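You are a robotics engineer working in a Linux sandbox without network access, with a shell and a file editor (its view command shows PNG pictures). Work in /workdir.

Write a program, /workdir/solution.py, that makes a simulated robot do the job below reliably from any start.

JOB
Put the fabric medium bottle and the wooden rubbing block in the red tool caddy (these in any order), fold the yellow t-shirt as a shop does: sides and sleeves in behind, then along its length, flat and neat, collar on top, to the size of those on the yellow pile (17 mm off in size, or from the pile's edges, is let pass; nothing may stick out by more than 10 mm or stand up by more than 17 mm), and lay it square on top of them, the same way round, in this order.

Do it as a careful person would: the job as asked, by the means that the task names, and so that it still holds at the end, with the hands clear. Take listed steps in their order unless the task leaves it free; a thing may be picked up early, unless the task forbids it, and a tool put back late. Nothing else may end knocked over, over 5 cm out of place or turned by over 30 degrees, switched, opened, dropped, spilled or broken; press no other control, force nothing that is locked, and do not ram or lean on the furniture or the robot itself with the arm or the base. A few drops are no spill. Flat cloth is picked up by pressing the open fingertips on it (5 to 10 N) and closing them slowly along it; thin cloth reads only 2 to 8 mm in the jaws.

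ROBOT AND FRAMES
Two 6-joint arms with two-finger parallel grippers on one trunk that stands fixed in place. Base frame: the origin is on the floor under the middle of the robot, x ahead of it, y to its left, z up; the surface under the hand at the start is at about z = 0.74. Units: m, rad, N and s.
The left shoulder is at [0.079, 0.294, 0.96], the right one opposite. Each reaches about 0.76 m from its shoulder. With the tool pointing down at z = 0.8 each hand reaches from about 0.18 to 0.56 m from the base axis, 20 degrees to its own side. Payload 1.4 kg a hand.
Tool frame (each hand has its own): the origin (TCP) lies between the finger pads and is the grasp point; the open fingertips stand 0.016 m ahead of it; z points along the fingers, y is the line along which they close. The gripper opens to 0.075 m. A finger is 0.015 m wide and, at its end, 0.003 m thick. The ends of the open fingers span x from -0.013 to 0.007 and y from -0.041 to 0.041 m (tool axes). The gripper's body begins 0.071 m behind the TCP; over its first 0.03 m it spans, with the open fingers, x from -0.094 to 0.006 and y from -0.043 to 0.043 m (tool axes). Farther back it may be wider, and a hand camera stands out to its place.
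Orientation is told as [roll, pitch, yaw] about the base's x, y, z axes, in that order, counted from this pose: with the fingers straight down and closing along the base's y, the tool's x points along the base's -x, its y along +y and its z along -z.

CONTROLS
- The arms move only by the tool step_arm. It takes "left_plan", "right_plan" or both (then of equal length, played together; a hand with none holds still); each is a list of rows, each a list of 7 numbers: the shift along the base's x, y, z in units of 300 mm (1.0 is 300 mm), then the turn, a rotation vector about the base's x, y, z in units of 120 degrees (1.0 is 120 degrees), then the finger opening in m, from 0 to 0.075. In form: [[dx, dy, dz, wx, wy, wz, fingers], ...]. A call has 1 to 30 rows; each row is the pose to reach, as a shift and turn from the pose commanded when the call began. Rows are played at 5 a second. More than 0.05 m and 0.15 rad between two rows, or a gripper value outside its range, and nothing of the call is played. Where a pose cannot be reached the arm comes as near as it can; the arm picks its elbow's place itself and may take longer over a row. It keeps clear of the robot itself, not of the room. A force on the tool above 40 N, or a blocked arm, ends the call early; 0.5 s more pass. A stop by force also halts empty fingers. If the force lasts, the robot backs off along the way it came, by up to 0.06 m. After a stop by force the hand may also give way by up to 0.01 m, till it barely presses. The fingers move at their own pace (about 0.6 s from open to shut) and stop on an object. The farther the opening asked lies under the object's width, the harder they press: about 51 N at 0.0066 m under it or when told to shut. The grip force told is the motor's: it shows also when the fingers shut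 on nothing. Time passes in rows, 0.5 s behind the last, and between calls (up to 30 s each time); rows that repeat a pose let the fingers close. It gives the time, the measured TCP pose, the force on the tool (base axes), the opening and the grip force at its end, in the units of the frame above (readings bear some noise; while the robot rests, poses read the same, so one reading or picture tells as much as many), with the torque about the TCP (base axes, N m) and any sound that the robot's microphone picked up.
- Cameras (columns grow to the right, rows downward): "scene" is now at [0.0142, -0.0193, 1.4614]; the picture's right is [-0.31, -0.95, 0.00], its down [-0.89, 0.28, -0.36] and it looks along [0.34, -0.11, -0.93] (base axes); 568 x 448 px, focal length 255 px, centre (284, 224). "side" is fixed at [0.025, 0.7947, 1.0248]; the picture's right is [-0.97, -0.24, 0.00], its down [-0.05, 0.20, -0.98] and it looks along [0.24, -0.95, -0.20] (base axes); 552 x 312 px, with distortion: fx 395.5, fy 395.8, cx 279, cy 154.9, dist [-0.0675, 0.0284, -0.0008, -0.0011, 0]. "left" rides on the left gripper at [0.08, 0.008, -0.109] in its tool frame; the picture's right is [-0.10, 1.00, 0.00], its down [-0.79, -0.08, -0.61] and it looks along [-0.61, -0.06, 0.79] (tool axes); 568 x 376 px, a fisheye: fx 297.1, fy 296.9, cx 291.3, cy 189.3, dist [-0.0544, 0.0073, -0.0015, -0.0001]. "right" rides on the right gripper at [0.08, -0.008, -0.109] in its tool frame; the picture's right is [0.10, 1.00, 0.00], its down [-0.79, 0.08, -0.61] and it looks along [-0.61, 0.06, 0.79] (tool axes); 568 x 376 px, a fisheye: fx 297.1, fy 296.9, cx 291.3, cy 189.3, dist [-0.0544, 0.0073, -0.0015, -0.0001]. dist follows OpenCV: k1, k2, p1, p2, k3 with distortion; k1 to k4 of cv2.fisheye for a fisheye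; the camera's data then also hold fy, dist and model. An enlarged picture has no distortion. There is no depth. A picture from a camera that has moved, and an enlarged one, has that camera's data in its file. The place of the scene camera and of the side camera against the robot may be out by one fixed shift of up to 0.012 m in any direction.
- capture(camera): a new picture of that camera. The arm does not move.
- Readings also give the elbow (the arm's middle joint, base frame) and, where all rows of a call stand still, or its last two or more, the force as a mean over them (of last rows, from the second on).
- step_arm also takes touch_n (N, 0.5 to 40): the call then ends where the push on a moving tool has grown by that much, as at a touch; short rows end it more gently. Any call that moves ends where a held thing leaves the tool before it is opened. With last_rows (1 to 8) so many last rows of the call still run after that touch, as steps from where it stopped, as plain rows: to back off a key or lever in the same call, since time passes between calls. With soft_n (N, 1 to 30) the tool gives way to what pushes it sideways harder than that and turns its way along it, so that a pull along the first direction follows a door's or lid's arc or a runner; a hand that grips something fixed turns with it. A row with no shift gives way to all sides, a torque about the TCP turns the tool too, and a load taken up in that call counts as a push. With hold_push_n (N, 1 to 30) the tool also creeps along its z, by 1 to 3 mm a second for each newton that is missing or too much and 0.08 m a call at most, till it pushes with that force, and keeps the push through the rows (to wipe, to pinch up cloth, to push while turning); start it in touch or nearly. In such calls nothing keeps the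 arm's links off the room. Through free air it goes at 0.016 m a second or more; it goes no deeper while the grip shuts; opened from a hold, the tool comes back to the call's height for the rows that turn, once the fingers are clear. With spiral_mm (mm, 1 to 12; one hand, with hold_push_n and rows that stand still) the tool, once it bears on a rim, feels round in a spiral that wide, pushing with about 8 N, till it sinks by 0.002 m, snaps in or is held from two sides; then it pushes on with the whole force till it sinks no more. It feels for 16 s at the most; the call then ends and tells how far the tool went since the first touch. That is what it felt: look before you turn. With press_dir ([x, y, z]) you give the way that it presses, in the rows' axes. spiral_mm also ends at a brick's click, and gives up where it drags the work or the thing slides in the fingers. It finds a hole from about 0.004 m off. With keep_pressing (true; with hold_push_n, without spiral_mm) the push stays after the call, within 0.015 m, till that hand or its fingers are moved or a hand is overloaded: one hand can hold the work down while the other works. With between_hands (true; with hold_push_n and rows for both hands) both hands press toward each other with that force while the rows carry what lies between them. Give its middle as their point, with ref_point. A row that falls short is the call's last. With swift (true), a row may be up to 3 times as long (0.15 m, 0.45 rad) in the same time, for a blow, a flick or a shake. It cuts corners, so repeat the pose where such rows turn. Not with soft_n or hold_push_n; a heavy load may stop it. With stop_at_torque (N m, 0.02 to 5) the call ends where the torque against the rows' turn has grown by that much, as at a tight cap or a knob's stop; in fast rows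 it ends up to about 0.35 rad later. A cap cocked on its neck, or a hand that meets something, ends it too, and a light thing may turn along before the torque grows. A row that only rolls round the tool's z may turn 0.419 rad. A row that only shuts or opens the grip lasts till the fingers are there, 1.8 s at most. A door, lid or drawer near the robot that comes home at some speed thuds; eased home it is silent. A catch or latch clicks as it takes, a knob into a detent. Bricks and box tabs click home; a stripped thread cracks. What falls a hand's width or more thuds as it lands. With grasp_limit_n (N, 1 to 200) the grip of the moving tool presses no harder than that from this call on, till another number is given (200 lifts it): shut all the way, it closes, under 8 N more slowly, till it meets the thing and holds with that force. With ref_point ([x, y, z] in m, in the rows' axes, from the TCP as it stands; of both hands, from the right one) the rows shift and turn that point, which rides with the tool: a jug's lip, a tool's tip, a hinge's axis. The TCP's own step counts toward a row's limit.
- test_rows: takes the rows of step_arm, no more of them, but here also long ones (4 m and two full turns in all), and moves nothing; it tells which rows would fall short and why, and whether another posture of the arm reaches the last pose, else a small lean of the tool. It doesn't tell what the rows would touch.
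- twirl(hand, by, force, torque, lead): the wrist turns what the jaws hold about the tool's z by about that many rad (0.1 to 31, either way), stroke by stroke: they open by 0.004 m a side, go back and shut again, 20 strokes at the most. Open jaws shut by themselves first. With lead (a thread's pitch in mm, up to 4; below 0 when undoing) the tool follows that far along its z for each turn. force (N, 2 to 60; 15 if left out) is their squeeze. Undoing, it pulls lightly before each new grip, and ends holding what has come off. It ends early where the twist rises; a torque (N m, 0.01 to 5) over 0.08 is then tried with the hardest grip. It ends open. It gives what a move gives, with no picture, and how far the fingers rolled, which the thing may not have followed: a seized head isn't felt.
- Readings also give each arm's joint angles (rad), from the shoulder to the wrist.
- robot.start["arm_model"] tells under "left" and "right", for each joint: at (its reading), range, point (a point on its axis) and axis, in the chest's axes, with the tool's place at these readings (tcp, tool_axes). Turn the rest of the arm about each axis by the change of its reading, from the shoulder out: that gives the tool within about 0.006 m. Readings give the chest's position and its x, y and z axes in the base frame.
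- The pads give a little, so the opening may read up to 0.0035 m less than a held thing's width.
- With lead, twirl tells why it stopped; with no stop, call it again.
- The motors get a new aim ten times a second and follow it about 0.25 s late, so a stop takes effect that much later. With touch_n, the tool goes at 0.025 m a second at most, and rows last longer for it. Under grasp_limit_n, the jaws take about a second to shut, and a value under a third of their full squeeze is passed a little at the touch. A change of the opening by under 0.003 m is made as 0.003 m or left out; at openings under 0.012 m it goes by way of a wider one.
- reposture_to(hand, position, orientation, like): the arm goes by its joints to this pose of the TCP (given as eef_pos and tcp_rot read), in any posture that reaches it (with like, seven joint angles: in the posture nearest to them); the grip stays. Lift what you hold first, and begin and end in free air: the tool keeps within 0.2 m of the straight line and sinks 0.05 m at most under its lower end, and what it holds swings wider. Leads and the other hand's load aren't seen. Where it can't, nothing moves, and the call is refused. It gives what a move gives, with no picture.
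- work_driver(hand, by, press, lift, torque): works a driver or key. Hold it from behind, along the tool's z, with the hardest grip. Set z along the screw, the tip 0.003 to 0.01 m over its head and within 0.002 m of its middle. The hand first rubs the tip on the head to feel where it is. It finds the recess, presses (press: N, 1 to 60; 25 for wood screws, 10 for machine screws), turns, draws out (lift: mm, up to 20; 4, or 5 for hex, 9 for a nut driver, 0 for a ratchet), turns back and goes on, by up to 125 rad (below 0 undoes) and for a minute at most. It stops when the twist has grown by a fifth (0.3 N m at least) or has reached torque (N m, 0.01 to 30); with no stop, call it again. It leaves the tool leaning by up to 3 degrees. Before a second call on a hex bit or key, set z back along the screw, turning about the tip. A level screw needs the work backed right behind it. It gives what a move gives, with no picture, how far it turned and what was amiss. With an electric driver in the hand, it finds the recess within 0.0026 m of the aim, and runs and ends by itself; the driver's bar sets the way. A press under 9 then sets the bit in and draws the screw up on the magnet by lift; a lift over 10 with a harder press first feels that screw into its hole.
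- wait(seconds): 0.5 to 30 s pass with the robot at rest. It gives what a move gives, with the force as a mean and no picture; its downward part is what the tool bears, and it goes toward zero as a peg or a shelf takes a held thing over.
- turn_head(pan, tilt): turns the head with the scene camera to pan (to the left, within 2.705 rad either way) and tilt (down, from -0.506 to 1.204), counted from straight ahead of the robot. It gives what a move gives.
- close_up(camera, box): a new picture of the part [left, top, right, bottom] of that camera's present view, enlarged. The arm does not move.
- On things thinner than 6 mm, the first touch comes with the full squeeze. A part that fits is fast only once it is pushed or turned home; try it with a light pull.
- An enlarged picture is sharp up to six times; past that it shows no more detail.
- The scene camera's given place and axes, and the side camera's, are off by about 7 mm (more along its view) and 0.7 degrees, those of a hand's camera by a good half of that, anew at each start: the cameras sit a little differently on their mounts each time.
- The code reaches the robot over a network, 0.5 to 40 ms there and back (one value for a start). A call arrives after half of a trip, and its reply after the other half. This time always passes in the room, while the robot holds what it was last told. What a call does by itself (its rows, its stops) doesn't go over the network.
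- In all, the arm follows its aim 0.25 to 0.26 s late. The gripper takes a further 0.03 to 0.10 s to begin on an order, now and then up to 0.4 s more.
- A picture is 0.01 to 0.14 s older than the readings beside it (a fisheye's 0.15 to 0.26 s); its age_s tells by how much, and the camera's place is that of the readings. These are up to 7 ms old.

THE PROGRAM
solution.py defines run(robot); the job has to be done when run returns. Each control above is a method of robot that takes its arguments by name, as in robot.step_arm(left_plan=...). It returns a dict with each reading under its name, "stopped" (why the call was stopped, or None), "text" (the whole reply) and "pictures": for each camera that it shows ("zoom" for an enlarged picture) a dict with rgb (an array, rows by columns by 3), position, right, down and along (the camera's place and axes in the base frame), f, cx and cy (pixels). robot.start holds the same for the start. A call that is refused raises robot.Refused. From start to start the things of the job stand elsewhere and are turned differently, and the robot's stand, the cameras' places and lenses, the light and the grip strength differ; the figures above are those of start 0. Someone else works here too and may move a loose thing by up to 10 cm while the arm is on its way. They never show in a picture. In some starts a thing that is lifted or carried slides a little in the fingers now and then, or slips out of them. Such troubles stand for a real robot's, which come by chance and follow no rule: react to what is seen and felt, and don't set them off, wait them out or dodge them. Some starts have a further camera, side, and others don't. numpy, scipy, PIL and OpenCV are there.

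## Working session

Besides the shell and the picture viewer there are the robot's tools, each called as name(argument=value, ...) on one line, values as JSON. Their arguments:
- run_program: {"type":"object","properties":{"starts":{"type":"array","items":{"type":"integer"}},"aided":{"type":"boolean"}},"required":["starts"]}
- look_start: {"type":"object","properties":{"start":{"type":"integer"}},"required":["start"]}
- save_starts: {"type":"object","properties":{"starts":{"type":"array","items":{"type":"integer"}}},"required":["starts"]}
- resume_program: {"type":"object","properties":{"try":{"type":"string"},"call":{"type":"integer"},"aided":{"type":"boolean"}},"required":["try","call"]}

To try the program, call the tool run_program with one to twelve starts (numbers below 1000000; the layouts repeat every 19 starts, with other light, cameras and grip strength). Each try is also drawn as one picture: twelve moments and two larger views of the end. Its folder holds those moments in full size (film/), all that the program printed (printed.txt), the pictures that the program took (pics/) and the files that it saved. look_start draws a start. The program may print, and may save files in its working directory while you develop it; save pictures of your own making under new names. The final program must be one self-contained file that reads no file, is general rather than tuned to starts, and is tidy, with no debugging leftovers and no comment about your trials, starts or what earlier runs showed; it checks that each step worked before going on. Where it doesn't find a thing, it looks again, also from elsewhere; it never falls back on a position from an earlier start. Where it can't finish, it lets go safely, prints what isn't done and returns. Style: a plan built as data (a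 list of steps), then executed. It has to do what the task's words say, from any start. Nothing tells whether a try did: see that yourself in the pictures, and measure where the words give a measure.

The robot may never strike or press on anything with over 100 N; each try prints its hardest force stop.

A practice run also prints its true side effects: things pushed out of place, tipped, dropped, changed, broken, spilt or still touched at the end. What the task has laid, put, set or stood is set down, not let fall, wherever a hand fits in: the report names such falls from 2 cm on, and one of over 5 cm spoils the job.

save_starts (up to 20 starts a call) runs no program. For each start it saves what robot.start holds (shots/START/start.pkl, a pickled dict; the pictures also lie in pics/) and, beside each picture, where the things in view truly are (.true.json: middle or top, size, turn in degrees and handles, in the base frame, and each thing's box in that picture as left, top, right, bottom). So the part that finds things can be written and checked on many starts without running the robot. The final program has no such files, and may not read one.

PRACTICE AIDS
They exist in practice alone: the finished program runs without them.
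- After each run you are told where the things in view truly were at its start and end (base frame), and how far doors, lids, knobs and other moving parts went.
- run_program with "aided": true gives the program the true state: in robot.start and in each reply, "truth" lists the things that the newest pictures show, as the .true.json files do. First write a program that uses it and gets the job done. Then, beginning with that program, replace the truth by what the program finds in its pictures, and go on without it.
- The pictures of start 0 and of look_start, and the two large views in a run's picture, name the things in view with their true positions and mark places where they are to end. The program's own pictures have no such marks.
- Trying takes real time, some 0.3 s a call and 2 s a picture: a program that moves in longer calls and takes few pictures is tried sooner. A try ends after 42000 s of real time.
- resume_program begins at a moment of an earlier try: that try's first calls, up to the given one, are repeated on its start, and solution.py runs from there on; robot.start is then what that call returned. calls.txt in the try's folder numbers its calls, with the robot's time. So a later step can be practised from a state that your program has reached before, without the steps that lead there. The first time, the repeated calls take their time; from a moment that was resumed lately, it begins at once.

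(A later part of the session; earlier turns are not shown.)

View /workdir/dev/t.png

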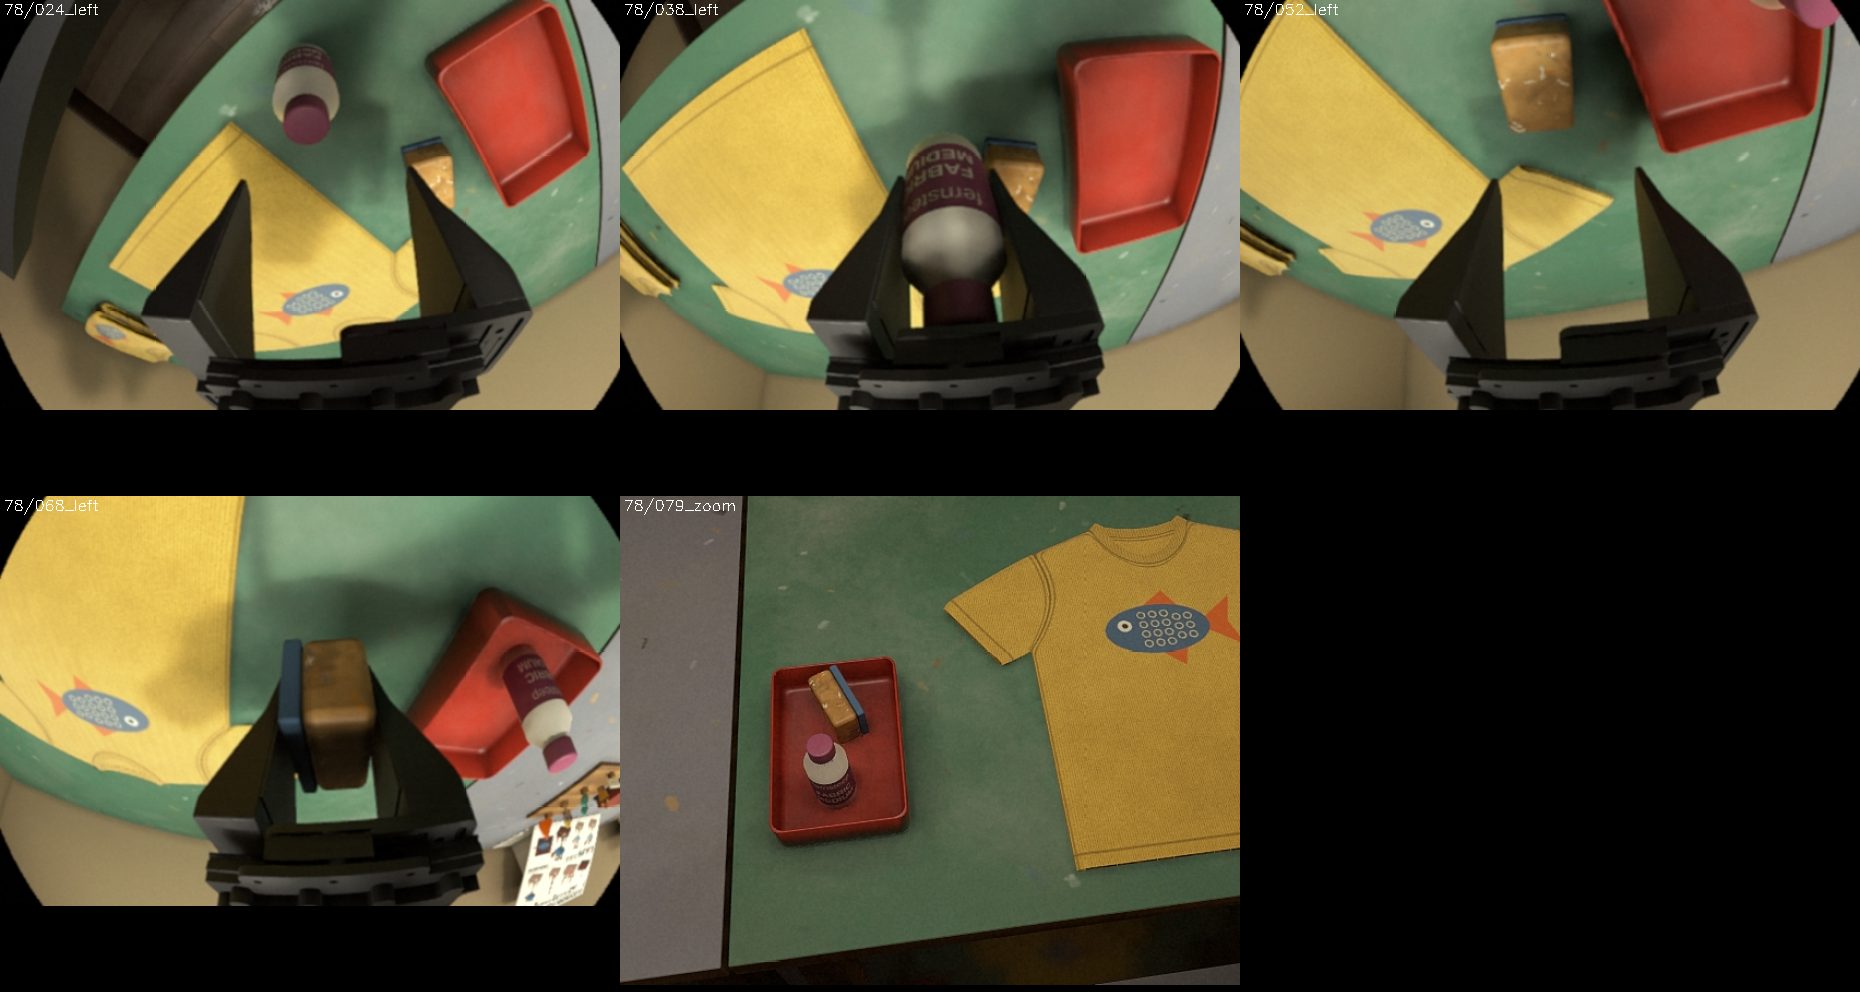

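```bash
cd /workdir; wc -l src/*.py; cat src/a_head.py src/b_view.py
```

```text
  112 src/a_head.py
  200 src/b_view.py
  112 src/c_find.py
  298 src/d_arms.py
  294 src/e_job.py
  606 src/f_fold.py
   46 src/g_run.py
 1668 total
"""Put the bottle and the block in the caddy, fold the t-shirt and lay it on the pile.

The shirt lies face up, so each fold is made by pinching its line at both ends, lifting it until
the part to be hidden hangs free, and laying the line down over that part. The last fold needs
both hands over the pile, so the pile is drawn in for it and slid back to its place afterwards.

Points are in the base frame, in metres; angles are in degrees.
"""
import copy
import itertools
from dataclasses import dataclass, replace

import cv2
import numpy as np
from scipy import ndimage
from scipy.spatial import cKDTree
from scipy.spatial.transform import Rotation

HANDS = ("left", "right")
SIDES = {"left": 1, "right": -1}
UP = np.array([0.0, 0.0, 1.0])
LEVEL = np.diag([1.0, 1.0, 0.0])
CORNERS = np.array([(0.5, 0.5), (0.5, -0.5), (-0.5, -0.5), (-0.5, 0.5)])

TABLE_Z = 0.74
CLOTH_Z = 0.743
PILE_Z = 0.78
TABLE_AREA = (0.15, 0.90, -0.85, 0.45)


class Trouble(Exception):
    """A step did not work and cannot be put right."""


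# ---------------------------------------------------------------- geometry

def unit(angle):
    return np.array([np.cos(np.radians(angle)), np.sin(np.radians(angle))])


def heading(vector):
    return float(np.degrees(np.arctan2(vector[1], vector[0])))


def raised(points, z):
    """Plane points at height z."""
    points = np.asarray(points, float)[..., :2]
    return np.concatenate([points, np.full(points.shape[:-1] + (1,), z)], -1)


def box_round(points, margin):
    """(least x, greatest x, least y, greatest y) round some points."""
    points = np.atleast_2d(points)[:, :2]
    low, high = points.min(0) - margin, points.max(0) + margin
    return low[0], high[0], low[1], high[1]


def grid_over(box, cell):
    return np.stack(np.meshgrid(np.arange(box[0], box[1], cell), np.arange(box[2], box[3], cell), indexing="ij"), -1)


def normed(vectors):
    return vectors / (np.linalg.norm(vectors, axis=-1, keepdims=True) + 1e-12)


def trace(corners, z, step=0.002):
    """An outline along some corners, with the cloth on its left: rows of x, y, z and the way into the cloth."""
    corners = np.asarray(corners)
    points = np.vstack([np.linspace(a, b, 1 + int(np.linalg.norm(b - a) / step), endpoint=False)
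                        for a, b in zip(corners, corners[1:])])
    return np.hstack([raised(points, z), normed(np.gradient(points, axis=0))[:, ::-1] * [-1, 1]])


@dataclass(frozen=True)
class Frame:
    """A place on the table with a direction: u runs along it, v to the left of it."""
    origin: np.ndarray
    angle: float

    @property
    def axes(self):
        return np.array([unit(self.angle), unit(self.angle + 90)])

    def at(self, uv):
        return self.origin + np.asarray(uv, float) @ self.axes

    def local(self, points):
        return (np.asarray(points, float)[..., :2] - self.origin) @ self.axes.T

    def shifted(self, uv):
        return Frame(self.at(uv), self.angle)

    def towards(self, other, part):
        return Frame(self.origin + part * (other.origin - self.origin), self.angle + part * (other.angle - self.angle))

    def outside(self, size, points):
        """How far some points lie outside a rectangle round the origin; below zero if they are inside it."""
        beyond = abs(self.local(points)) - np.divide(size, 2)
        return np.linalg.norm(np.maximum(beyond, 0), axis=-1) + np.minimum(beyond.max(-1), 0)

    def place(self, outline):
        """An outline given in this frame, in the base frame."""
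        return np.column_stack([self.at(outline[:, :2]), outline[:, 2], outline[:, 3:] @ self.axes])


def rectangle(points):
    """The least rectangle round some points: its frame (u along the longer side), length and width."""
    centre, size, angle = cv2.minAreaRect((points * 1000).astype(np.float32))
    if size[0] < size[1]:
        size, angle = size[::-1], angle + 90
    return Frame(np.array(centre) / 1000, (angle + 90) % 180 - 90), size[0] / 1000, size[1] / 1000


# ---------------------------------------------------------------- pictures

# Each colour is a test on log(red / green) and log(green / blue), balanced on the green table top.
TABLE_COLOUR = (-0.28, 0.28)
COLOURS = {
    "table": lambda red, yellow: (red < -0.11) & (yellow > 0.08) & (yellow < 0.55),
    "cool": lambda red, yellow: (red < -0.08) & (yellow < 0.55),
    "cloth": lambda red, yellow: (red > -0.1) & (yellow > 0.54) & (yellow - red > 0.42),
    "orange": lambda red, yellow: (red > 0.3) & (yellow > 0.45),
    "print": lambda red, yellow: (red < 0.12) & (yellow < 0.28),
    "caddy": lambda red, yellow: (red > 0.55) & (yellow > -0.05) & (yellow < 0.55),
    "cap": lambda red, yellow: (red > 0.22) & (yellow < -0.04),
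    "wood": lambda red, yellow: (red > 0.04) & (red < 0.55) & (yellow > 0.24) & (yellow < 0.66) & (abs(yellow - red - 0.26) < 0.26),
}


def down_to(rise, rays):
    """How far some rays have gone in the plane when they have risen by so much."""
    return rays[..., :2] * rise / np.minimum(rays[..., 2:], -1e-3)


class View:
    """A picture with its camera."""

    def __init__(self, picture):
        self.position = np.array(picture["position"], float)
        self.axes = np.array([picture[name] for name in ("right", "down", "along")], float)
        self.focal = np.array([picture["f"], picture.get("fy", picture["f"])], float)
        self.centre = np.array([picture["cx"], picture["cy"]], float)
        self.fisheye = picture["dist"] if picture.get("model") == "fisheye" else None
        logs = np.log(cv2.GaussianBlur(np.asarray(picture["rgb"], np.float32), (0, 0), 0.9) + 4)
        self.light = logs.mean(2)
        self.redness = logs[..., 0] - logs[..., 1]
        self.yellowness = logs[..., 1] - logs[..., 2]
        table = self.colour("table")
        if table.mean() > 0.02:
            self.redness += TABLE_COLOUR[0] - np.median(self.redness[table])
            self.yellowness += TABLE_COLOUR[1] - np.median(self.yellowness[table])
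        overexposed = logs[..., 0] > np.log(252)
        self.redness[overexposed] = np.maximum(self.redness[overexposed], 0.1)

    def moved(self, motion, about):
        """The same picture, its camera shifted by motion[:3] and turned about a point by motion[3:]."""
        turn = Rotation.from_rotvec(motion[3:]).as_matrix()
        view = copy.copy(self)
        view.position = about + turn @ (self.position - about) + motion[:3]
        view.axes = self.axes @ turn.T
        return view

    def _lens(self, angle):
        return angle * (1 + sum(k * angle ** (2 * i + 2) for i, k in enumerate(self.fisheye)))

    def project(self, points):
        seen = (np.asarray(points, float) - self.position) @ self.axes.T
        if self.fisheye is None:
            return self.centre + self.focal * seen[..., :2] / np.maximum(seen[..., 2:], 1e-4)
        radius = np.linalg.norm(seen[..., :2], axis=-1, keepdims=True) + 1e-12
        angle = np.minimum(np.arctan2(radius, seen[..., 2:]), 1.6)
        return self.centre + self.focal * seen[..., :2] / radius * self._lens(angle)

    def rays(self, pixels):
        """The directions in which some pixels look."""
        rays = (pixels - self.centre) / self.focal
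        if self.fisheye is None:
            return raised(rays, 1.0) @ self.axes
        radius = np.linalg.norm(rays, axis=-1, keepdims=True) + 1e-12
        angles = np.linspace(0, 1.6, 400)
        angle = np.interp(radius, self._lens(angles), angles)
        return np.concatenate([rays / radius * np.sin(angle), np.cos(angle)], -1) @ self.axes

    def ground(self, pixels, z):
        """Where the rays of some pixels meet the level z."""
        return self.position[:2] + down_to(z - self.position[2], self.rays(pixels))

    def sample(self, image, points):
        """What an image of this view holds at some points in space."""
        columns, rows = self.project(points).astype(int).T
        return image.take(np.ravel_multi_index((rows, columns), image.shape, mode="clip"))

    def colour(self, name):
        """The pixels of one of the COLOURS."""
        return COLOURS[name](self.redness, self.yellowness) & (self.light > np.log(24))

    def laid(self, image, grid, z):
        """An image of this view, laid out on a grid of plane points at height z."""
        pixels = (self.project(raised(grid, z)) - 0.5).astype(np.float32)
        return cv2.remap(image.astype(np.float32), pixels[..., 0], pixels[..., 1], cv2.INTER_LINEAR)

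    def patches(self, mask, box, heights, least_area, cell=0.001):
        """Connected sets of plane points that show on the mask at all the heights, the largest first."""
        grid = grid_over(box, cell)
        hit = np.all([self.laid(mask, grid, z) > 0.5 for z in heights], 0)
        hit = ndimage.binary_opening(ndimage.binary_fill_holes(hit), iterations=2)
        labels, _ = ndimage.label(hit)
        areas = np.bincount(labels.ravel())[1:] * cell ** 2
        return [grid[labels == k + 1] for k in np.argsort(-areas) if areas[k] >= least_area]

    def cloth_edges(self):
        """Where the yellow cloth meets the green table or the blue print: rows of a pixel and the way into the cloth."""
        yellow = ndimage.binary_erosion(self.colour("cloth") & (self.light > np.log(45)), iterations=2)
        if not yellow.any():
            return np.zeros((0, 4))
        warmth = self.redness + self.yellowness
        level = warmth - np.median(warmth[yellow]) + 0.5
        cool = ndimage.binary_erosion(self.colour("cool"))
        near = ndimage.maximum_filter(yellow, 13) & ndimage.maximum_filter(cool, 33)
        inward = normed(np.stack(np.gradient(cv2.GaussianBlur(level, (0, 0), 1.5))[::-1], -1))
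        here, found = level[:-1, :-1], []
        for step, there in (((1, 0), level[:-1, 1:]), ((0, 1), level[1:, :-1])):
            rows, columns = np.nonzero((here * there < 0) & near[:-1, :-1])
            part = here[rows, columns] / (here[rows, columns] - there[rows, columns])
            found.append(np.hstack([np.stack([columns, rows], -1) + 0.5 + np.outer(part, step), inward[rows, columns]]))
        return np.concatenate(found)

    def outline(self, edges, z):
        """Edges of the picture as an outline at height z."""
        points = self.ground(edges[:, :2], z)
        along = self.ground(edges[:, :2] + edges[:, :1:-1] * [-1, 1], z) - points
        return np.hstack([raised(points, z), normed(along)[:, ::-1] * [-1, 1]])

    def fingertip(self, guess, reach=36):
        """The pixel at the top of the dark finger that stands up near a guess."""
        left, top = (guess - reach).astype(int)
        light = np.exp(self.light[top:top + 3 * reach, left:left + 2 * reach])
        dark = np.percentile(light, 6)
        labels, _ = ndimage.label(light < dark + 0.45 * (np.percentile(light[:reach // 2], 25) - dark))
        rows, columns = np.nonzero(labels == np.bincount(labels[-1], minlength=2)[1:].argmax() + 1)
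        return np.array([left + columns[rows < rows.min() + 3].mean(), top + rows.min()]) + 0.5 if len(rows) else guess


def camera_shift(view, fingertips):
    """How far a hand's camera sits from its given place, to judge by its two fingertips; None if they are unclear."""
    expected = view.project(fingertips)
    misses = (np.array([view.fingertip(pixel) for pixel in expected]) - expected).ravel()
    slopes = np.stack([(view.project(fingertips - nudge) - expected).ravel() / 0.001 for nudge in np.eye(3) * 0.001], 1)
    shift = np.linalg.solve(slopes.T @ slopes + np.eye(3) / 0.005 ** 2, slopes.T @ misses)
    return shift if np.abs(misses - slopes @ shift).max() < 2 and np.linalg.norm(shift) < 0.025 else None


@dataclass(frozen=True)
class Fit:
    """A motion of a camera that lays an outline on the edges that it shows; `knowledge` is the inverse of its covariance."""
    motion: np.ndarray
    knowledge: np.ndarray
    matched: int
    cost: float


def rough_motions(view, edges, outline, about, doubt):
    """Of many likely motions of a camera, the few that bring most edge pixels near an outline."""
    spread = np.sqrt(np.diag(doubt))
    if spread.max() < 0.019:
        return []
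    motions = np.random.default_rng(0).uniform(-3, 3, (1500, 6)) * np.where(spread > 0.019, spread, 0)
    turns = Rotation.from_rotvec(motions[:, 3:]).as_matrix()
    places = (about + turns @ (view.position - about) + motions[:, :3])[:, None]
    rises, edges = outline[:, 2].mean() - places[..., 2:], edges[::1 + len(edges) // 150]
    runs = down_to(rises, view.rays(edges[:, :2]) @ turns.transpose(0, 2, 1))
    inward = np.broadcast_to(view.outline(edges, CLOTH_Z)[:, 3:], runs.shape)
    gaps, _ = cKDTree(outline[:, [0, 1, 3, 4]] * [1, 1, 0.01, 0.01]).query(
        np.dstack([places[..., :2] + runs, 0.01 * inward]), distance_upper_bound=0.06)
    angles = gaps / np.hypot(np.linalg.norm(runs, axis=2), rises[..., 0])
    costs = np.minimum(angles / 0.05, 1).mean(1) + 0.004 * np.square(motions / spread).sum(1)
    return motions[costs.argsort()[:4]]


def refined(motion, view, edges, outline, about, doubt, noise):
    """The best fit near a given motion."""
    prior, onward = np.linalg.inv(doubt), raised(outline[:, :2:-1] * [0.001, -0.001], 0.0)
    for slack in (14, 10, 7, 7, 5, 5, 3.5, 3.5, 2.5, 2.5):
        now = view.moved(motion, about)
        pixels = now.project(outline[:, :3])
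        normals = normed(now.project(outline[:, :3] + onward) - pixels)[:, ::-1] * [1, -1]
        gaps, nearest = cKDTree(np.hstack([pixels, 10 * normals])).query(edges * [1, 1, 10, 10])
        points, pixels, normals = outline[nearest, :3], pixels[nearest], normals[nearest]
        misses = ((edges[:, :2] - pixels) * normals).sum(1)
        gaps = np.maximum(abs(misses), gaps - 4)
        slopes = np.stack([((view.moved(motion + nudge, about).project(points) - pixels) * normals).sum(1) / 1e-4
                           for nudge in np.eye(6) * 1e-4], 1)
        weights = (noise * np.hypot(1, 0.0027 * slopes[:, 2]) * (1 + (gaps / slack) ** 2)) ** -2
        knowledge = slopes.T @ (slopes * weights[:, None])
        motion = motion + np.linalg.solve(knowledge + prior, slopes.T @ (weights * misses) - prior @ motion)
    return Fit(motion, knowledge, 2 * int((gaps < 2.5).sum()), np.minimum(gaps / 5, 1).sum() + 2 * motion @ prior @ motion)


def register(view, outline, about, doubt, noise=3.0):
    """The best fit of an outline. doubt is the covariance of the camera's motion, noise that of an edge, in pixels."""
    edges = view.cloth_edges()[::2]
    if len(edges) < 20:
        return Fit(np.zeros(6), np.zeros((6, 6)), 0, np.inf)
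    return min((refined(start, view, edges, outline, about, doubt, noise)
                for start in (np.zeros(6), *rough_motions(view, edges, outline, about, doubt))), key=lambda fit: fit.cost)


def chart(view, box, z):
    """The cloth edges that a view shows inside a box, as an outline at height z."""
    outline = view.outline(view.cloth_edges(), z)
    outline = outline[(outline[:, :2] > box[::2]).all(1) & (outline[:, :2] < box[1::2]).all(1)]
    return outline[np.unique(np.round(outline[:, :2] / 0.0015), axis=0, return_index=True)[1]]
```

```bash
cd /workdir; cat src/c_find.py
```

```text
# ---------------------------------------------------------------- finding things

# The left half of the flat shirt: u from the hem to the collar, v from the middle line.
HALF_SHIRT = np.array([(0, 0), (0, 0.1665), (0.2605, 0.1665), (0.2463, 0.2037), (0.336, 0.26), (0.345, 0.255),
                       (0.398, 0.1645), (0.4263, 0.0943), (0.4364, 0.0683), (0.4496, 0.0544),
                       (0.438, 0.035), (0.434, 0)])
SHIRT_OUTLINE = trace(np.vstack([HALF_SHIRT * [1, -1], HALF_SHIRT[-2::-1]]), CLOTH_Z)
SHIRT_LENGTH, SHIRT_MIDDLE, PRINT_ON_SHIRT = 0.45, np.array([0.227, 0.0]), np.array([0.276, 0.017])
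PRINT_FROM_COLLAR = PRINT_ON_SHIRT - (SHIRT_LENGTH, 0)

# A shirt of the pile, from its middle: its four sides and the oval of its print.
FOLDED_LENGTH, FOLDED_WIDTH = 0.227, 0.184
PRINT_ON_PILE, PRINT_RADII = np.array([-0.057, 0.017]), np.array([0.0355, 0.057])
CIRCLE = unit(np.arange(0, 360, 2)).T
# What the cameras see of the pile against the table: its right side and its collar; and its print.
PILE_RIM = [(-0.09, -0.087), (-0.07, -0.09), (-0.01, -0.094), (0.087, -0.091), (0.0914, -0.085), (0.099, -0.058),
            (0.109, -0.044), (0.102, -0.025), (0.0974, 0.002), (0.102, 0.035), (0.1095, 0.053), (0.103, 0.06)]
PILE_OUTLINE = np.vstack([trace(PILE_RIM, PILE_Z - 0.009), trace(PRINT_ON_PILE + CIRCLE[::-1] * PRINT_RADII, PILE_Z - 0.002, 1)])
# The seam round the front of the neck, from the point between the collar's tips.
NECK_SEAM = 0.061 * unit(np.arange(104, 257, 2)).T - (0.0075, 0)

CADDY_SIZE, CADDY_HEIGHT = np.array([0.19, 0.13]), 0.04


def cloth_patches(view, box, heights, least_area, cell=0.001):
    cloth = view.colour("cloth") | view.colour("orange")
    if not cloth.any():
        return []
    lit = view.light > np.percentile(view.light[cloth], 75) - 1.0
    return view.patches(ndimage.binary_closing(cloth & lit, iterations=2), box, heights, least_area, cell)


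def guess_shirt(view):
    """A rough frame for the flat shirt: the origin in the middle of the hem, u toward the collar."""
    patches = cloth_patches(view, TABLE_AREA, [CLOTH_Z], 0.12, cell=0.003)
    if not patches:
        return None
    edges = cKDTree(chart(view, box_round(patches[0], 0.02), CLOTH_Z)[:, :2])
    frames = [Frame(patches[0].mean(0), angle).shifted(-SHIRT_MIDDLE) for angle in range(-180, 180, 4)]
    return min(frames, key=lambda frame: np.minimum(edges.query(frame.at(SHIRT_OUTLINE[::4, :2]))[0], 0.03).mean())


def fit_outline(view, guess, outline, tilt=1e-4, least=200):
    """The frame in which an outline lies on the cloth, and the error in the camera's height and tilt that it shows."""
    fit = register(view, guess.place(outline), view.position, np.diag([0.03, 0.03, tilt, tilt, tilt, 0.1]) ** 2)
    if fit.matched < least:
        return None
    turn, foot = -np.degrees(fit.motion[5]), view.position[:2]
    frame = Frame(Frame(foot, turn).at(guess.origin - foot - fit.motion[:2]), guess.angle + turn)
    return frame, fit.motion * [0, 0, 1, 1, 1, 0]


def find_prints(view, box, z):
    """The frames of the blue ovals on the shirts' chests: u toward the collar, the long axis along v."""
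    on_cloth = ndimage.binary_fill_holes(view.colour("cloth") | view.colour("orange"))
    for oval in view.patches(ndimage.binary_closing(view.colour("print") & on_cloth, iterations=2), box, [z], 0.004):
        spreads, axes = np.linalg.eigh(np.cov(oval.T))
        if 2 * np.sqrt(spreads[1]) < 1.3 * PRINT_RADII[1]:
            yield Frame(oval.mean(0), (heading(axes[:, 0]) + 90) % 180 - 90)


def find_collar(view, guess, z):
    """The point between the collar's tips, which lie on the table near the origin of a frame."""
    patches = cloth_patches(view, box_round(guess.origin, 0.13), [z], 0.002)
    if not patches:
        raise Trouble("the collar is not in view")
    points = np.vstack(patches)
    for _ in range(2):
        u, v = guess.local(points).T
        tips = [points[np.where((abs(side * v - 0.055) < 0.028) & (u < 0.07), u, -1).argmax()] for side in (1, -1)]
        guess = Frame(np.mean(tips, 0), guess.angle)
    return guess.origin


def find_neck(view, guess, z, reach=0.05):
    """The same point, found by the seam round the neck, which may be half hidden and lie over other cloth."""
    grid = guess.at(grid_over(box_round([0, 0], reach + 0.08), 0.001))
    light = cv2.GaussianBlur(view.laid(view.light, grid, z), (0, 0), 0.7)
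    cloth = ndimage.binary_erosion(view.laid(view.colour("cloth"), grid, z) > 0.5, iterations=4)
    seams = np.minimum(cv2.morphologyEx(light, cv2.MORPH_BLACKHAT, np.ones((5, 5))), 0.1) * cloth
    seams = cv2.GaussianBlur(seams, (0, 0), 1.8) - cv2.GaussianBlur(seams, (0, 0), 5)
    votes = np.mean([np.roll(seams, -shift, (0, 1)) for shift in np.round(NECK_SEAM * 1000).astype(int)], 0)[80:-80, 80:-80]
    print("votes", votes.max())  # DEV
    return grid[80:-80, 80:-80].reshape(-1, 2)[votes.argmax()] if votes.max() > 0.005 else None


def find_caddy(view, box):
    for patch in view.patches(ndimage.binary_closing(view.colour("caddy"), iterations=3), box,
                              [TABLE_Z + 0.008, TABLE_Z + CADDY_HEIGHT - 0.002], 0.008, cell=0.002):
        frame, *size = rectangle(patch)
        if np.abs(size - CADDY_SIZE).max() < 0.028:
            return frame
    return None


def find_bottle(view, box):
    """The frame of the standing bottle, found by its cap, the brightest pink patch."""
    caps = [patch for patch in view.patches(view.colour("cap"), box, [TABLE_Z + 0.094, TABLE_Z + 0.1], 0.00015)
            if rectangle(patch)[1] < 0.04]
    caps.sort(key=lambda patch: view.sample(view.light, raised(patch, TABLE_Z + 0.1)).mean())
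    return Frame(caps[-1].mean(0), 0.0) if caps else None


def find_block(view, box):
    """The frame of the block, u along its length."""
    wood = ndimage.binary_closing(view.colour("wood") & ~view.colour("cloth"), iterations=2)
    for patch in view.patches(wood, box, [TABLE_Z + 0.024, TABLE_Z + 0.034], 0.0015):
        frame, length, width = rectangle(patch)
        if 0.05 < length < 0.09 and 0.028 < width < 0.058:
            return frame
    return None
```

```bash
cd /workdir; cat src/d_arms.py
```

```text
# ---------------------------------------------------------------- arms

SHOULDERS = {"left": np.array([0.06, 0.3, 0.96]), "right": np.array([0.06, -0.3, 0.96])}
OTHER = {"left": "right", "right": "left"}
UPPER_ARM, FOREARM, CRANK = 0.264, np.hypot(0.245, 0.06), np.arctan2(0.06, 0.245)
JOINT_LOWS = np.array([-1.536, 0.035, -1.536, 0.035, -2.059]) + 0.05
JOINT_HIGHS = np.array([2.059, 3.054, 1.536, 3.107, 2.059]) - 0.05
LEAST_SLACK = 0.022
FINGERS_DOWN = np.diag([-1.0, 1.0, -1.0])
TCP_TO_TIP = np.array([-0.003, 0.0, 0.016])
# What sticks out of a hand, in tool axes from the fingertips: the wrist, the camera, the racks and
# the heels of the fingers; and the room that each, and last the wrist's motor, needs from things.
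HAND_PARTS = np.array([(-0.041, 0, -0.1823), (0.083, 0, -0.125), (-0.04, 0.08, -0.10), (-0.04, -0.08, -0.10),
                       (-0.091, 0.043, -0.087), (-0.091, -0.043, -0.087)])
PART_ROOM = np.array([0.05, 0.028, 0.02, 0.02, 0.008, 0.008, 0.046])
WRIST_MOTOR = 0.06
# The room that the upper arm, the forearm and the hand's parts need from the other arm.
ARM_ROOM = np.array([0.085] * 4 + [0.065] + [0.075] * 5 + [0.05] + [0.075, 0.025, 0.02, 0.02, 0.012, 0.012, 0.02])
ARM_MARGINS = (0.024, 0.034, 0.045, 0.008)
# Boxes as (least corner, greatest corner).
TABLE = (-1, -2, 0), (2, 2, TABLE_Z + 0.008)
PLATFORM = (-1, -0.46, 0), (0.178, 0.46, 0.842)
ROW_SHIFT, ROW_TURN = 0.043, 0.14
# How far an arm may lie from its readings, as a shift and an angle for each joint, and how much of that is play.
ARM_ERRORS = np.array([0.012, 0.01, 0.008, *np.radians([0.7, 0.4, 0.9, 3.0, 2.0, 1.5])])
ARM_PLAY = np.array([0.0015, 0.0015, 0.001, *np.radians([0.1, 0.1, 0.1, 0.5, 0.45, 0.4])])
DOWNWARD = {"press_dir": [0, 0, -1]}


def lean_changes(most_yaw, most_roll):
    """Changes of (yaw, pitch, roll), the least disturbing first."""
    changes = np.stack(np.meshgrid(np.arange(-most_yaw, most_yaw + 1, 6), np.arange(-60, 61, 2),
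                                   np.arange(-most_roll, most_roll + 1, 3)), -1).reshape(-1, 3)
    return changes[np.argsort(np.square(changes * [1.5, 1, 1]).sum(1), kind="stable")]


ANY_CHANGES, PINCH_CHANGES = lean_changes(12, 63), lean_changes(48, 0)


def attitude(lean):
    """Tool axes for (yaw, pitch, roll). Pitch swings the fingertips ahead, roll swings them to the left."""
    yaw, pitch, roll = np.moveaxis(np.asarray(lean, float), -1, 0)
    return Rotation.from_euler("ZXY", np.stack([yaw, roll, -pitch], -1), degrees=True).as_matrix() @ FINGERS_DOWN


@dataclass(frozen=True)
class Pose:
    """Where the fingertips are, how the hand leans and how far it is open."""
    tip: np.ndarray
    lean: np.ndarray
    opening: float

    @property
    def tcp(self):
        return self.tip - attitude(self.lean) @ TCP_TO_TIP

    def shifted(self, shift):
        return replace(self, tip=self.tip + shift)

    def opened(self, opening):
        return replace(self, opening=opening)

    def towards(self, other, part):
        return Pose(self.tip + part * (other.tip - self.tip),
                    np.add(self.lean, part * np.subtract(other.lean, self.lean)), other.opening)

    def row_to(self, other):
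        turn = Rotation.from_matrix(attitude(other.lean) @ attitude(self.lean).T).as_rotvec()
        return [*(other.tcp - self.tcp) / 0.3, *turn / np.radians(120), other.opening]


PARKED = {"left": Pose(np.array([0.38, 0.42, 1.12]), (15, 60, 0), 0.045),
          "right": Pose(np.array([0.42, -0.42, 1.28]), (-15, 80, 0), 0.045)}


def arm_shape(hand, tip, axes):
    """For each set of tool axes: points along the arm, and how much more it could stretch (0 past a joint's end)."""
    parts = tip + HAND_PARTS @ axes.transpose(0, 2, 1)
    wrist = parts[:, 0] - SHOULDERS[hand]
    azimuth = np.arctan2(wrist[:, 1], wrist[:, 0])
    turned = Rotation.from_euler("z", -azimuth[:, None]).as_matrix() @ axes @ FINGERS_DOWN
    pitch = np.arctan2(turned[:, 0, 2], turned[:, 2, 2])
    # Places in the arm's plane are complex numbers: up + outward * 1j.
    far = wrist[:, 2] + 1j * (np.hypot(wrist[:, 0], wrist[:, 1]) - 0.02) + 0.074 * np.exp(1j * pitch)
    bend = np.arccos(np.clip((abs(far) ** 2 - UPPER_ARM ** 2 - FOREARM ** 2) / (2 * UPPER_ARM * FOREARM), -1, 1))
    shoulder = np.angle(far) - np.angle(UPPER_ARM + FOREARM * np.exp(1j * bend))
    joints = np.stack([shoulder, bend + CRANK, pitch + np.pi - shoulder - bend - CRANK,
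                       np.arccos(np.clip(turned[:, 1, 2], -1, 1)), np.arctan2(turned[:, 1, 0], turned[:, 1, 1])], 1)
    chain = np.hstack([np.outer(np.exp(1j * shoulder), np.linspace(0.05, UPPER_ARM, 5)),
                       far[:, None] - np.outer(np.exp(1j * (shoulder + bend + CRANK)), np.linspace(0.245, 0, 6)),
                       (far - (0.074 - 1j * WRIST_MOTOR) * np.exp(1j * pitch))[:, None]])
    outward, azimuth = chain.imag + 0.02, azimuth[:, None]
    links = SHOULDERS[hand] + np.stack([outward * np.cos(azimuth), outward * np.sin(azimuth), chain.real], -1)
    within = ((joints > JOINT_LOWS) & (joints < JOINT_HIGHS)).all(1)
    return np.concatenate([links[:, :-1], parts, links[:, -1:]], 1), (UPPER_ARM + FOREARM - abs(far)) * within


def leverage(hand, pose):
    """How the fingertips shift and turn with a shift of the whole arm and with an error in each of its six joints."""
    axes, shoulder = attitude([pose.lean]), SHOULDERS[hand]
    elbow, forearm, wrist = arm_shape(hand, pose.tip, axes)[0][0, [4, 10, 11]]
    across = normed(np.cross(UP, wrist - shoulder))
    joints = np.array([UP, across, across, across, normed(np.cross(across, wrist - forearm)), axes[0, :, 2]])
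    levers = pose.tip - np.array([shoulder, shoulder, elbow, forearm, wrist, wrist])
    return np.hstack([np.eye(6, 3), np.hstack([np.cross(joints, levers), joints]).T])


def spaced(at, ends, pace):
    """Evenly spaced rows ({hand: pose}) from one row to another."""
    need = 0.0
    for hand, end in ends.items():
        yaw, pitch, roll = np.radians(np.abs(np.subtract(end.lean, at[hand].lean)))
        need = max(need, np.linalg.norm(end.tip - at[hand].tip) / pace, np.hypot(yaw + pitch, roll) / ROW_TURN)
    count = max(1, int(np.ceil(need - 1e-6)))
    return [{hand: at[hand].towards(end, k / count) for hand, end in ends.items()} for k in range(1, count + 1)]


def filled(start, rows, pace):
    """Some rows with as many more between them as a pace needs."""
    return [row for at, ends in zip([start] + rows, rows) for row in spaced(at, ends, pace)]


class Arms:
    """Moves the hands. Places are as the scene camera sees them; `errors` are what the arms' readings miss of that."""

    def __init__(self, robot):
        self.robot = robot
        self.reading = robot.start
        self.obstacles = {"table": TABLE, "platform": PLATFORM}
        self.errors = {hand: np.zeros(9) for hand in HANDS}
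        self.doubts = {hand: np.diag(ARM_ERRORS) ** 2 for hand in HANDS}
        self.aim = {hand: self.measured(hand) for hand in HANDS}

    def width(self, hand):
        return self.reading[hand + "_width"]

    def offset(self, hand, pose):
        """How far the fingertips truly lie from where they are read, in some pose."""
        return leverage(hand, pose)[:3] @ self.errors[hand]

    def as_read(self, hand, pose):
        return pose.shifted(-self.offset(hand, pose))

    def read(self, hand):
        turn = Rotation.from_euler("xyz", self.reading[hand + "_tcp_rot"])
        yaw, roll, pitch = turn.as_euler("ZXY", degrees=True)
        tip = self.reading[hand + "_eef_pos"] + turn.apply(FINGERS_DOWN @ TCP_TO_TIP)
        return Pose(tip, np.array([yaw, -pitch, roll]), min(self.width(hand), 0.075))

    def measured(self, hand):
        pose = self.read(hand)
        return pose.shifted(self.offset(hand, pose))

    def levelled(self, hand, pose):
        """The pose, rolled against the hand's present error, so that both fingertips are truly as high."""
        twist = np.degrees(leverage(hand, pose)[3:5] @ self.errors[hand])
        error = self.measured(hand).lean[2] - self.aim[hand].lean[2] + twist @ unit(pose.lean[0])
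        pose = replace(pose, lean=pose.lean - np.clip([0, 0, error], -7, 7))
        return self.posture(hand, pose, PINCH_CHANGES[:100], slack=0.004) or pose

    def set_errors(self, hand, errors):
        self.aim[hand] = self.aim[hand].shifted(leverage(hand, self.aim[hand])[:3] @ (errors - self.errors[hand]))
        self.errors[hand] = errors

    def correct(self, hand, shift):
        """Notes that the whole arm lies so much farther on than was thought."""
        self.set_errors(hand, self.errors[hand] + np.pad(shift, (0, 6)))

    def calibrate(self, hand, view, outline):
        """Weighs what a hand's camera shows of an outline against what is known of the arm (a Kalman step).

        Returns the view from where the camera truly is, or None if the outline is not seen.
        """
        pose = self.read(hand)
        levers, doubt = leverage(hand, pose), self.doubts[hand] + np.diag(ARM_PLAY) ** 2
        expected, spread = levers @ self.errors[hand], levers @ doubt @ levers.T
        view, tip = view.moved(expected, pose.tip), pose.tip + expected[:3]
        fit = register(view, outline, tip, spread, noise=5.0)
        if fit.matched < 160 or np.linalg.norm(fit.motion[:3]) > 0.04:
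            return None
        gain = doubt @ levers.T
        self.set_errors(hand, self.errors[hand] + gain @ np.linalg.solve(spread, fit.motion))
        self.doubts[hand] = doubt - gain @ np.linalg.solve(np.eye(6) + fit.knowledge @ spread, fit.knowledge) @ gain.T
        return view.moved(fit.motion, tip)

    def allows(self, hand, tip, leans, other=None, margin=0.005, slack=LEAST_SLACK):
        """For each lean, whether the hand can be at tip with it, clear of things and of the other hand's pose."""
        leans = np.atleast_2d(leans)
        offset = self.offset(hand, Pose(tip, leans[0], 0.0))
        points, spare = arm_shape(hand, tip - offset, attitude(leans))
        free = spare > slack
        parts = points[:, -len(PART_ROOM):]
        for low, high in [PLATFORM, *(np.subtract(box, offset) for box in self.obstacles.values())]:
            free &= (np.linalg.norm(parts - np.clip(parts, low, high), axis=2) > PART_ROOM).all(1)
        if other is not None:
            others = arm_shape(OTHER[hand], self.as_read(OTHER[hand], other).tip, attitude([other.lean]))[0][0]
            gaps = np.linalg.norm(points[free][:, :, None] - others, axis=3) - ARM_ROOM - ARM_ROOM[:, None]
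            free[free] = (gaps > margin).all((1, 2))
        return free

    def posture(self, hand, pose, changes=ANY_CHANGES, rolls=(0,), **limits):
        """The pose, leaning as little otherwise as the arm needs to take it with any of some rolls; None if no lean will do."""
        for some in np.split(changes, [1, 100, 500, 1500, 3000, 6000]):
            if len(some):
                free = np.all([self.allows(hand, pose.tip, pose.lean + some + (0, 0, roll), **limits) for roll in rolls], 0)
                if free.any():
                    return replace(pose, lean=pose.lean + some[free.argmax()])
        return None

    def move(self, ways, pace=ROW_SHIFT):
        """Takes each hand through its list of poses, leaning as it has to. Returns False if they are stopped."""
        wanted = filled(self.aim, [dict(zip(ways, leg)) for leg in zip(*ways.values())], pace)
        for margin in ARM_MARGINS:
            rows = [self.leaning(row, margin) for row in wanted]
            samples = [rows[k] for k in np.linspace(0, len(rows) - 1, min(len(rows), 30)).round().astype(int)]
            if "fall short" in self.robot.test_rows(**self._plans(samples))["text"]:
                continue
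            if self.play(rows) or self.reading["stopped"]:
                return self.reading["stopped"] is None
            gaps = [sum(np.linalg.norm(row[hand].tip - self.aim[hand].tip) for hand in row) for row in wanted]
            wanted = wanted[np.argmin(gaps):]
        raise Trouble("an arm finds no clear way")

    def leaning(self, row, margin=ARM_MARGINS[0]):
        """The row, with leans that the arms can take. Where both hands move, the left one makes room for the right one."""
        row = dict(row)
        for hand in sorted(row, reverse=True):
            other = None if hand == "right" and "left" in row else {**self.aim, **row}[OTHER[hand]]
            for room, slack in ((margin, LEAST_SLACK), (margin / 2, LEAST_SLACK), (0.0, 0.015), (-0.01, 0.008)):
                pose = self.posture(hand, row[hand], other=other, margin=room, slack=slack)
                if pose:
                    row[hand] = pose
                    break
        return row

    def _plans(self, rows):
        starts = {hand: self.as_read(hand, self.aim[hand]) for hand in rows[0]}
        return {hand + "_plan": [start.row_to(self.as_read(hand, row[hand])) for row in rows] for hand, start in starts.items()}

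    def play(self, rows, pace=ROW_SHIFT, **options):
        """Plays rows ({hand: pose}) as they are. Returns whether they ran to their end."""
        rows = filled(self.aim, rows, pace)
        for part in np.array_split(np.array(rows), -(-len(rows) // 30)):
            self.reading = self.robot.step_arm(**self._plans(part), **options)
            ended = self.reading["stopped"] is None and "out of reach" not in self.reading["text"]
            for hand, pose in part[-1].items():
                self.aim[hand] = pose if ended else self.measured(hand).opened(pose.opening)
                if "hold_push_n" in options:
                    sink = self.measured(hand).tip[2] - 0.006 - self.aim[hand].tip[2]
                    self.aim[hand] = self.aim[hand].shifted(sink * UP)
            if not ended:
                return False
        return True

    def settle(self, goals, keep=np.eye(3)):
        """Takes up most of the lag of the soft joints. `keep` projects out directions that must not be forced."""
        misses = {hand: keep @ (goal.tip - self.measured(hand).tip) for hand, goal in goals.items()}
        row = {hand: self.aim[hand].shifted(np.clip(0.7 * miss, -0.012, 0.012))
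               for hand, miss in misses.items() if np.linalg.norm(miss) > 0.0035}
        if row:
            self.play([row])

    def grip(self, hands, opening, **options):
        return self.play([{hand: self.aim[hand].opened(opening) for hand in hands}], **options)

    def lower(self, hands, z, force, near=0.018):
        """Lowers the hands toward a height until they are borne.

        The joints' friction reads as force too, so a stop counts only near that height or once they get no farther.
        """
        for _ in range(6):
            before = np.array([self.measured(hand).tip[2] for hand in hands])
            ended = self.play([{hand: replace(self.aim[hand], tip=raised(self.aim[hand].tip, z)) for hand in hands}],
                              pace=0.008, touch_n=force)
            heights = np.array([self.measured(hand).tip[2] for hand in hands])
            if ended or heights.min() < z + near or (before - heights).min() < 0.003:
                return

    def touch_down(self, hands, force):
        """Lets the hands creep down until they press with the force. Returns whether all of them do."""
        for _ in range(9):
            heights = {hand: self.measured(hand).tip[2] for hand in hands}
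            self.play([{hand: self.aim[hand] for hand in hands}] * 3, hold_push_n=force, **DOWNWARD)
            hands = [hand for hand, z in heights.items()
                     if self.reading[hand + "_wrist_force"][2] < force + 8 * (z - self.measured(hand).tip[2] > 0.0015)]
            if not hands:
                break
        return not hands

    def park(self, hands=HANDS, rise=0.05):
        """Takes the hands out of the scene camera's way, where the commanded poses are set anew."""
        self.move({hand: [self.aim[hand].shifted(rise * UP), PARKED[hand]] for hand in hands})
        for hand in hands:
            turn = Rotation.from_matrix(attitude(self.aim[hand].lean) @ FINGERS_DOWN)
            self.reading = self.robot.reposture_to(
                hand=hand, position=self.as_read(hand, self.aim[hand]).tcp.tolist(),
                orientation=turn.as_euler("xyz").tolist(), like=list(self.reading[hand + "_joint angles"]))
```

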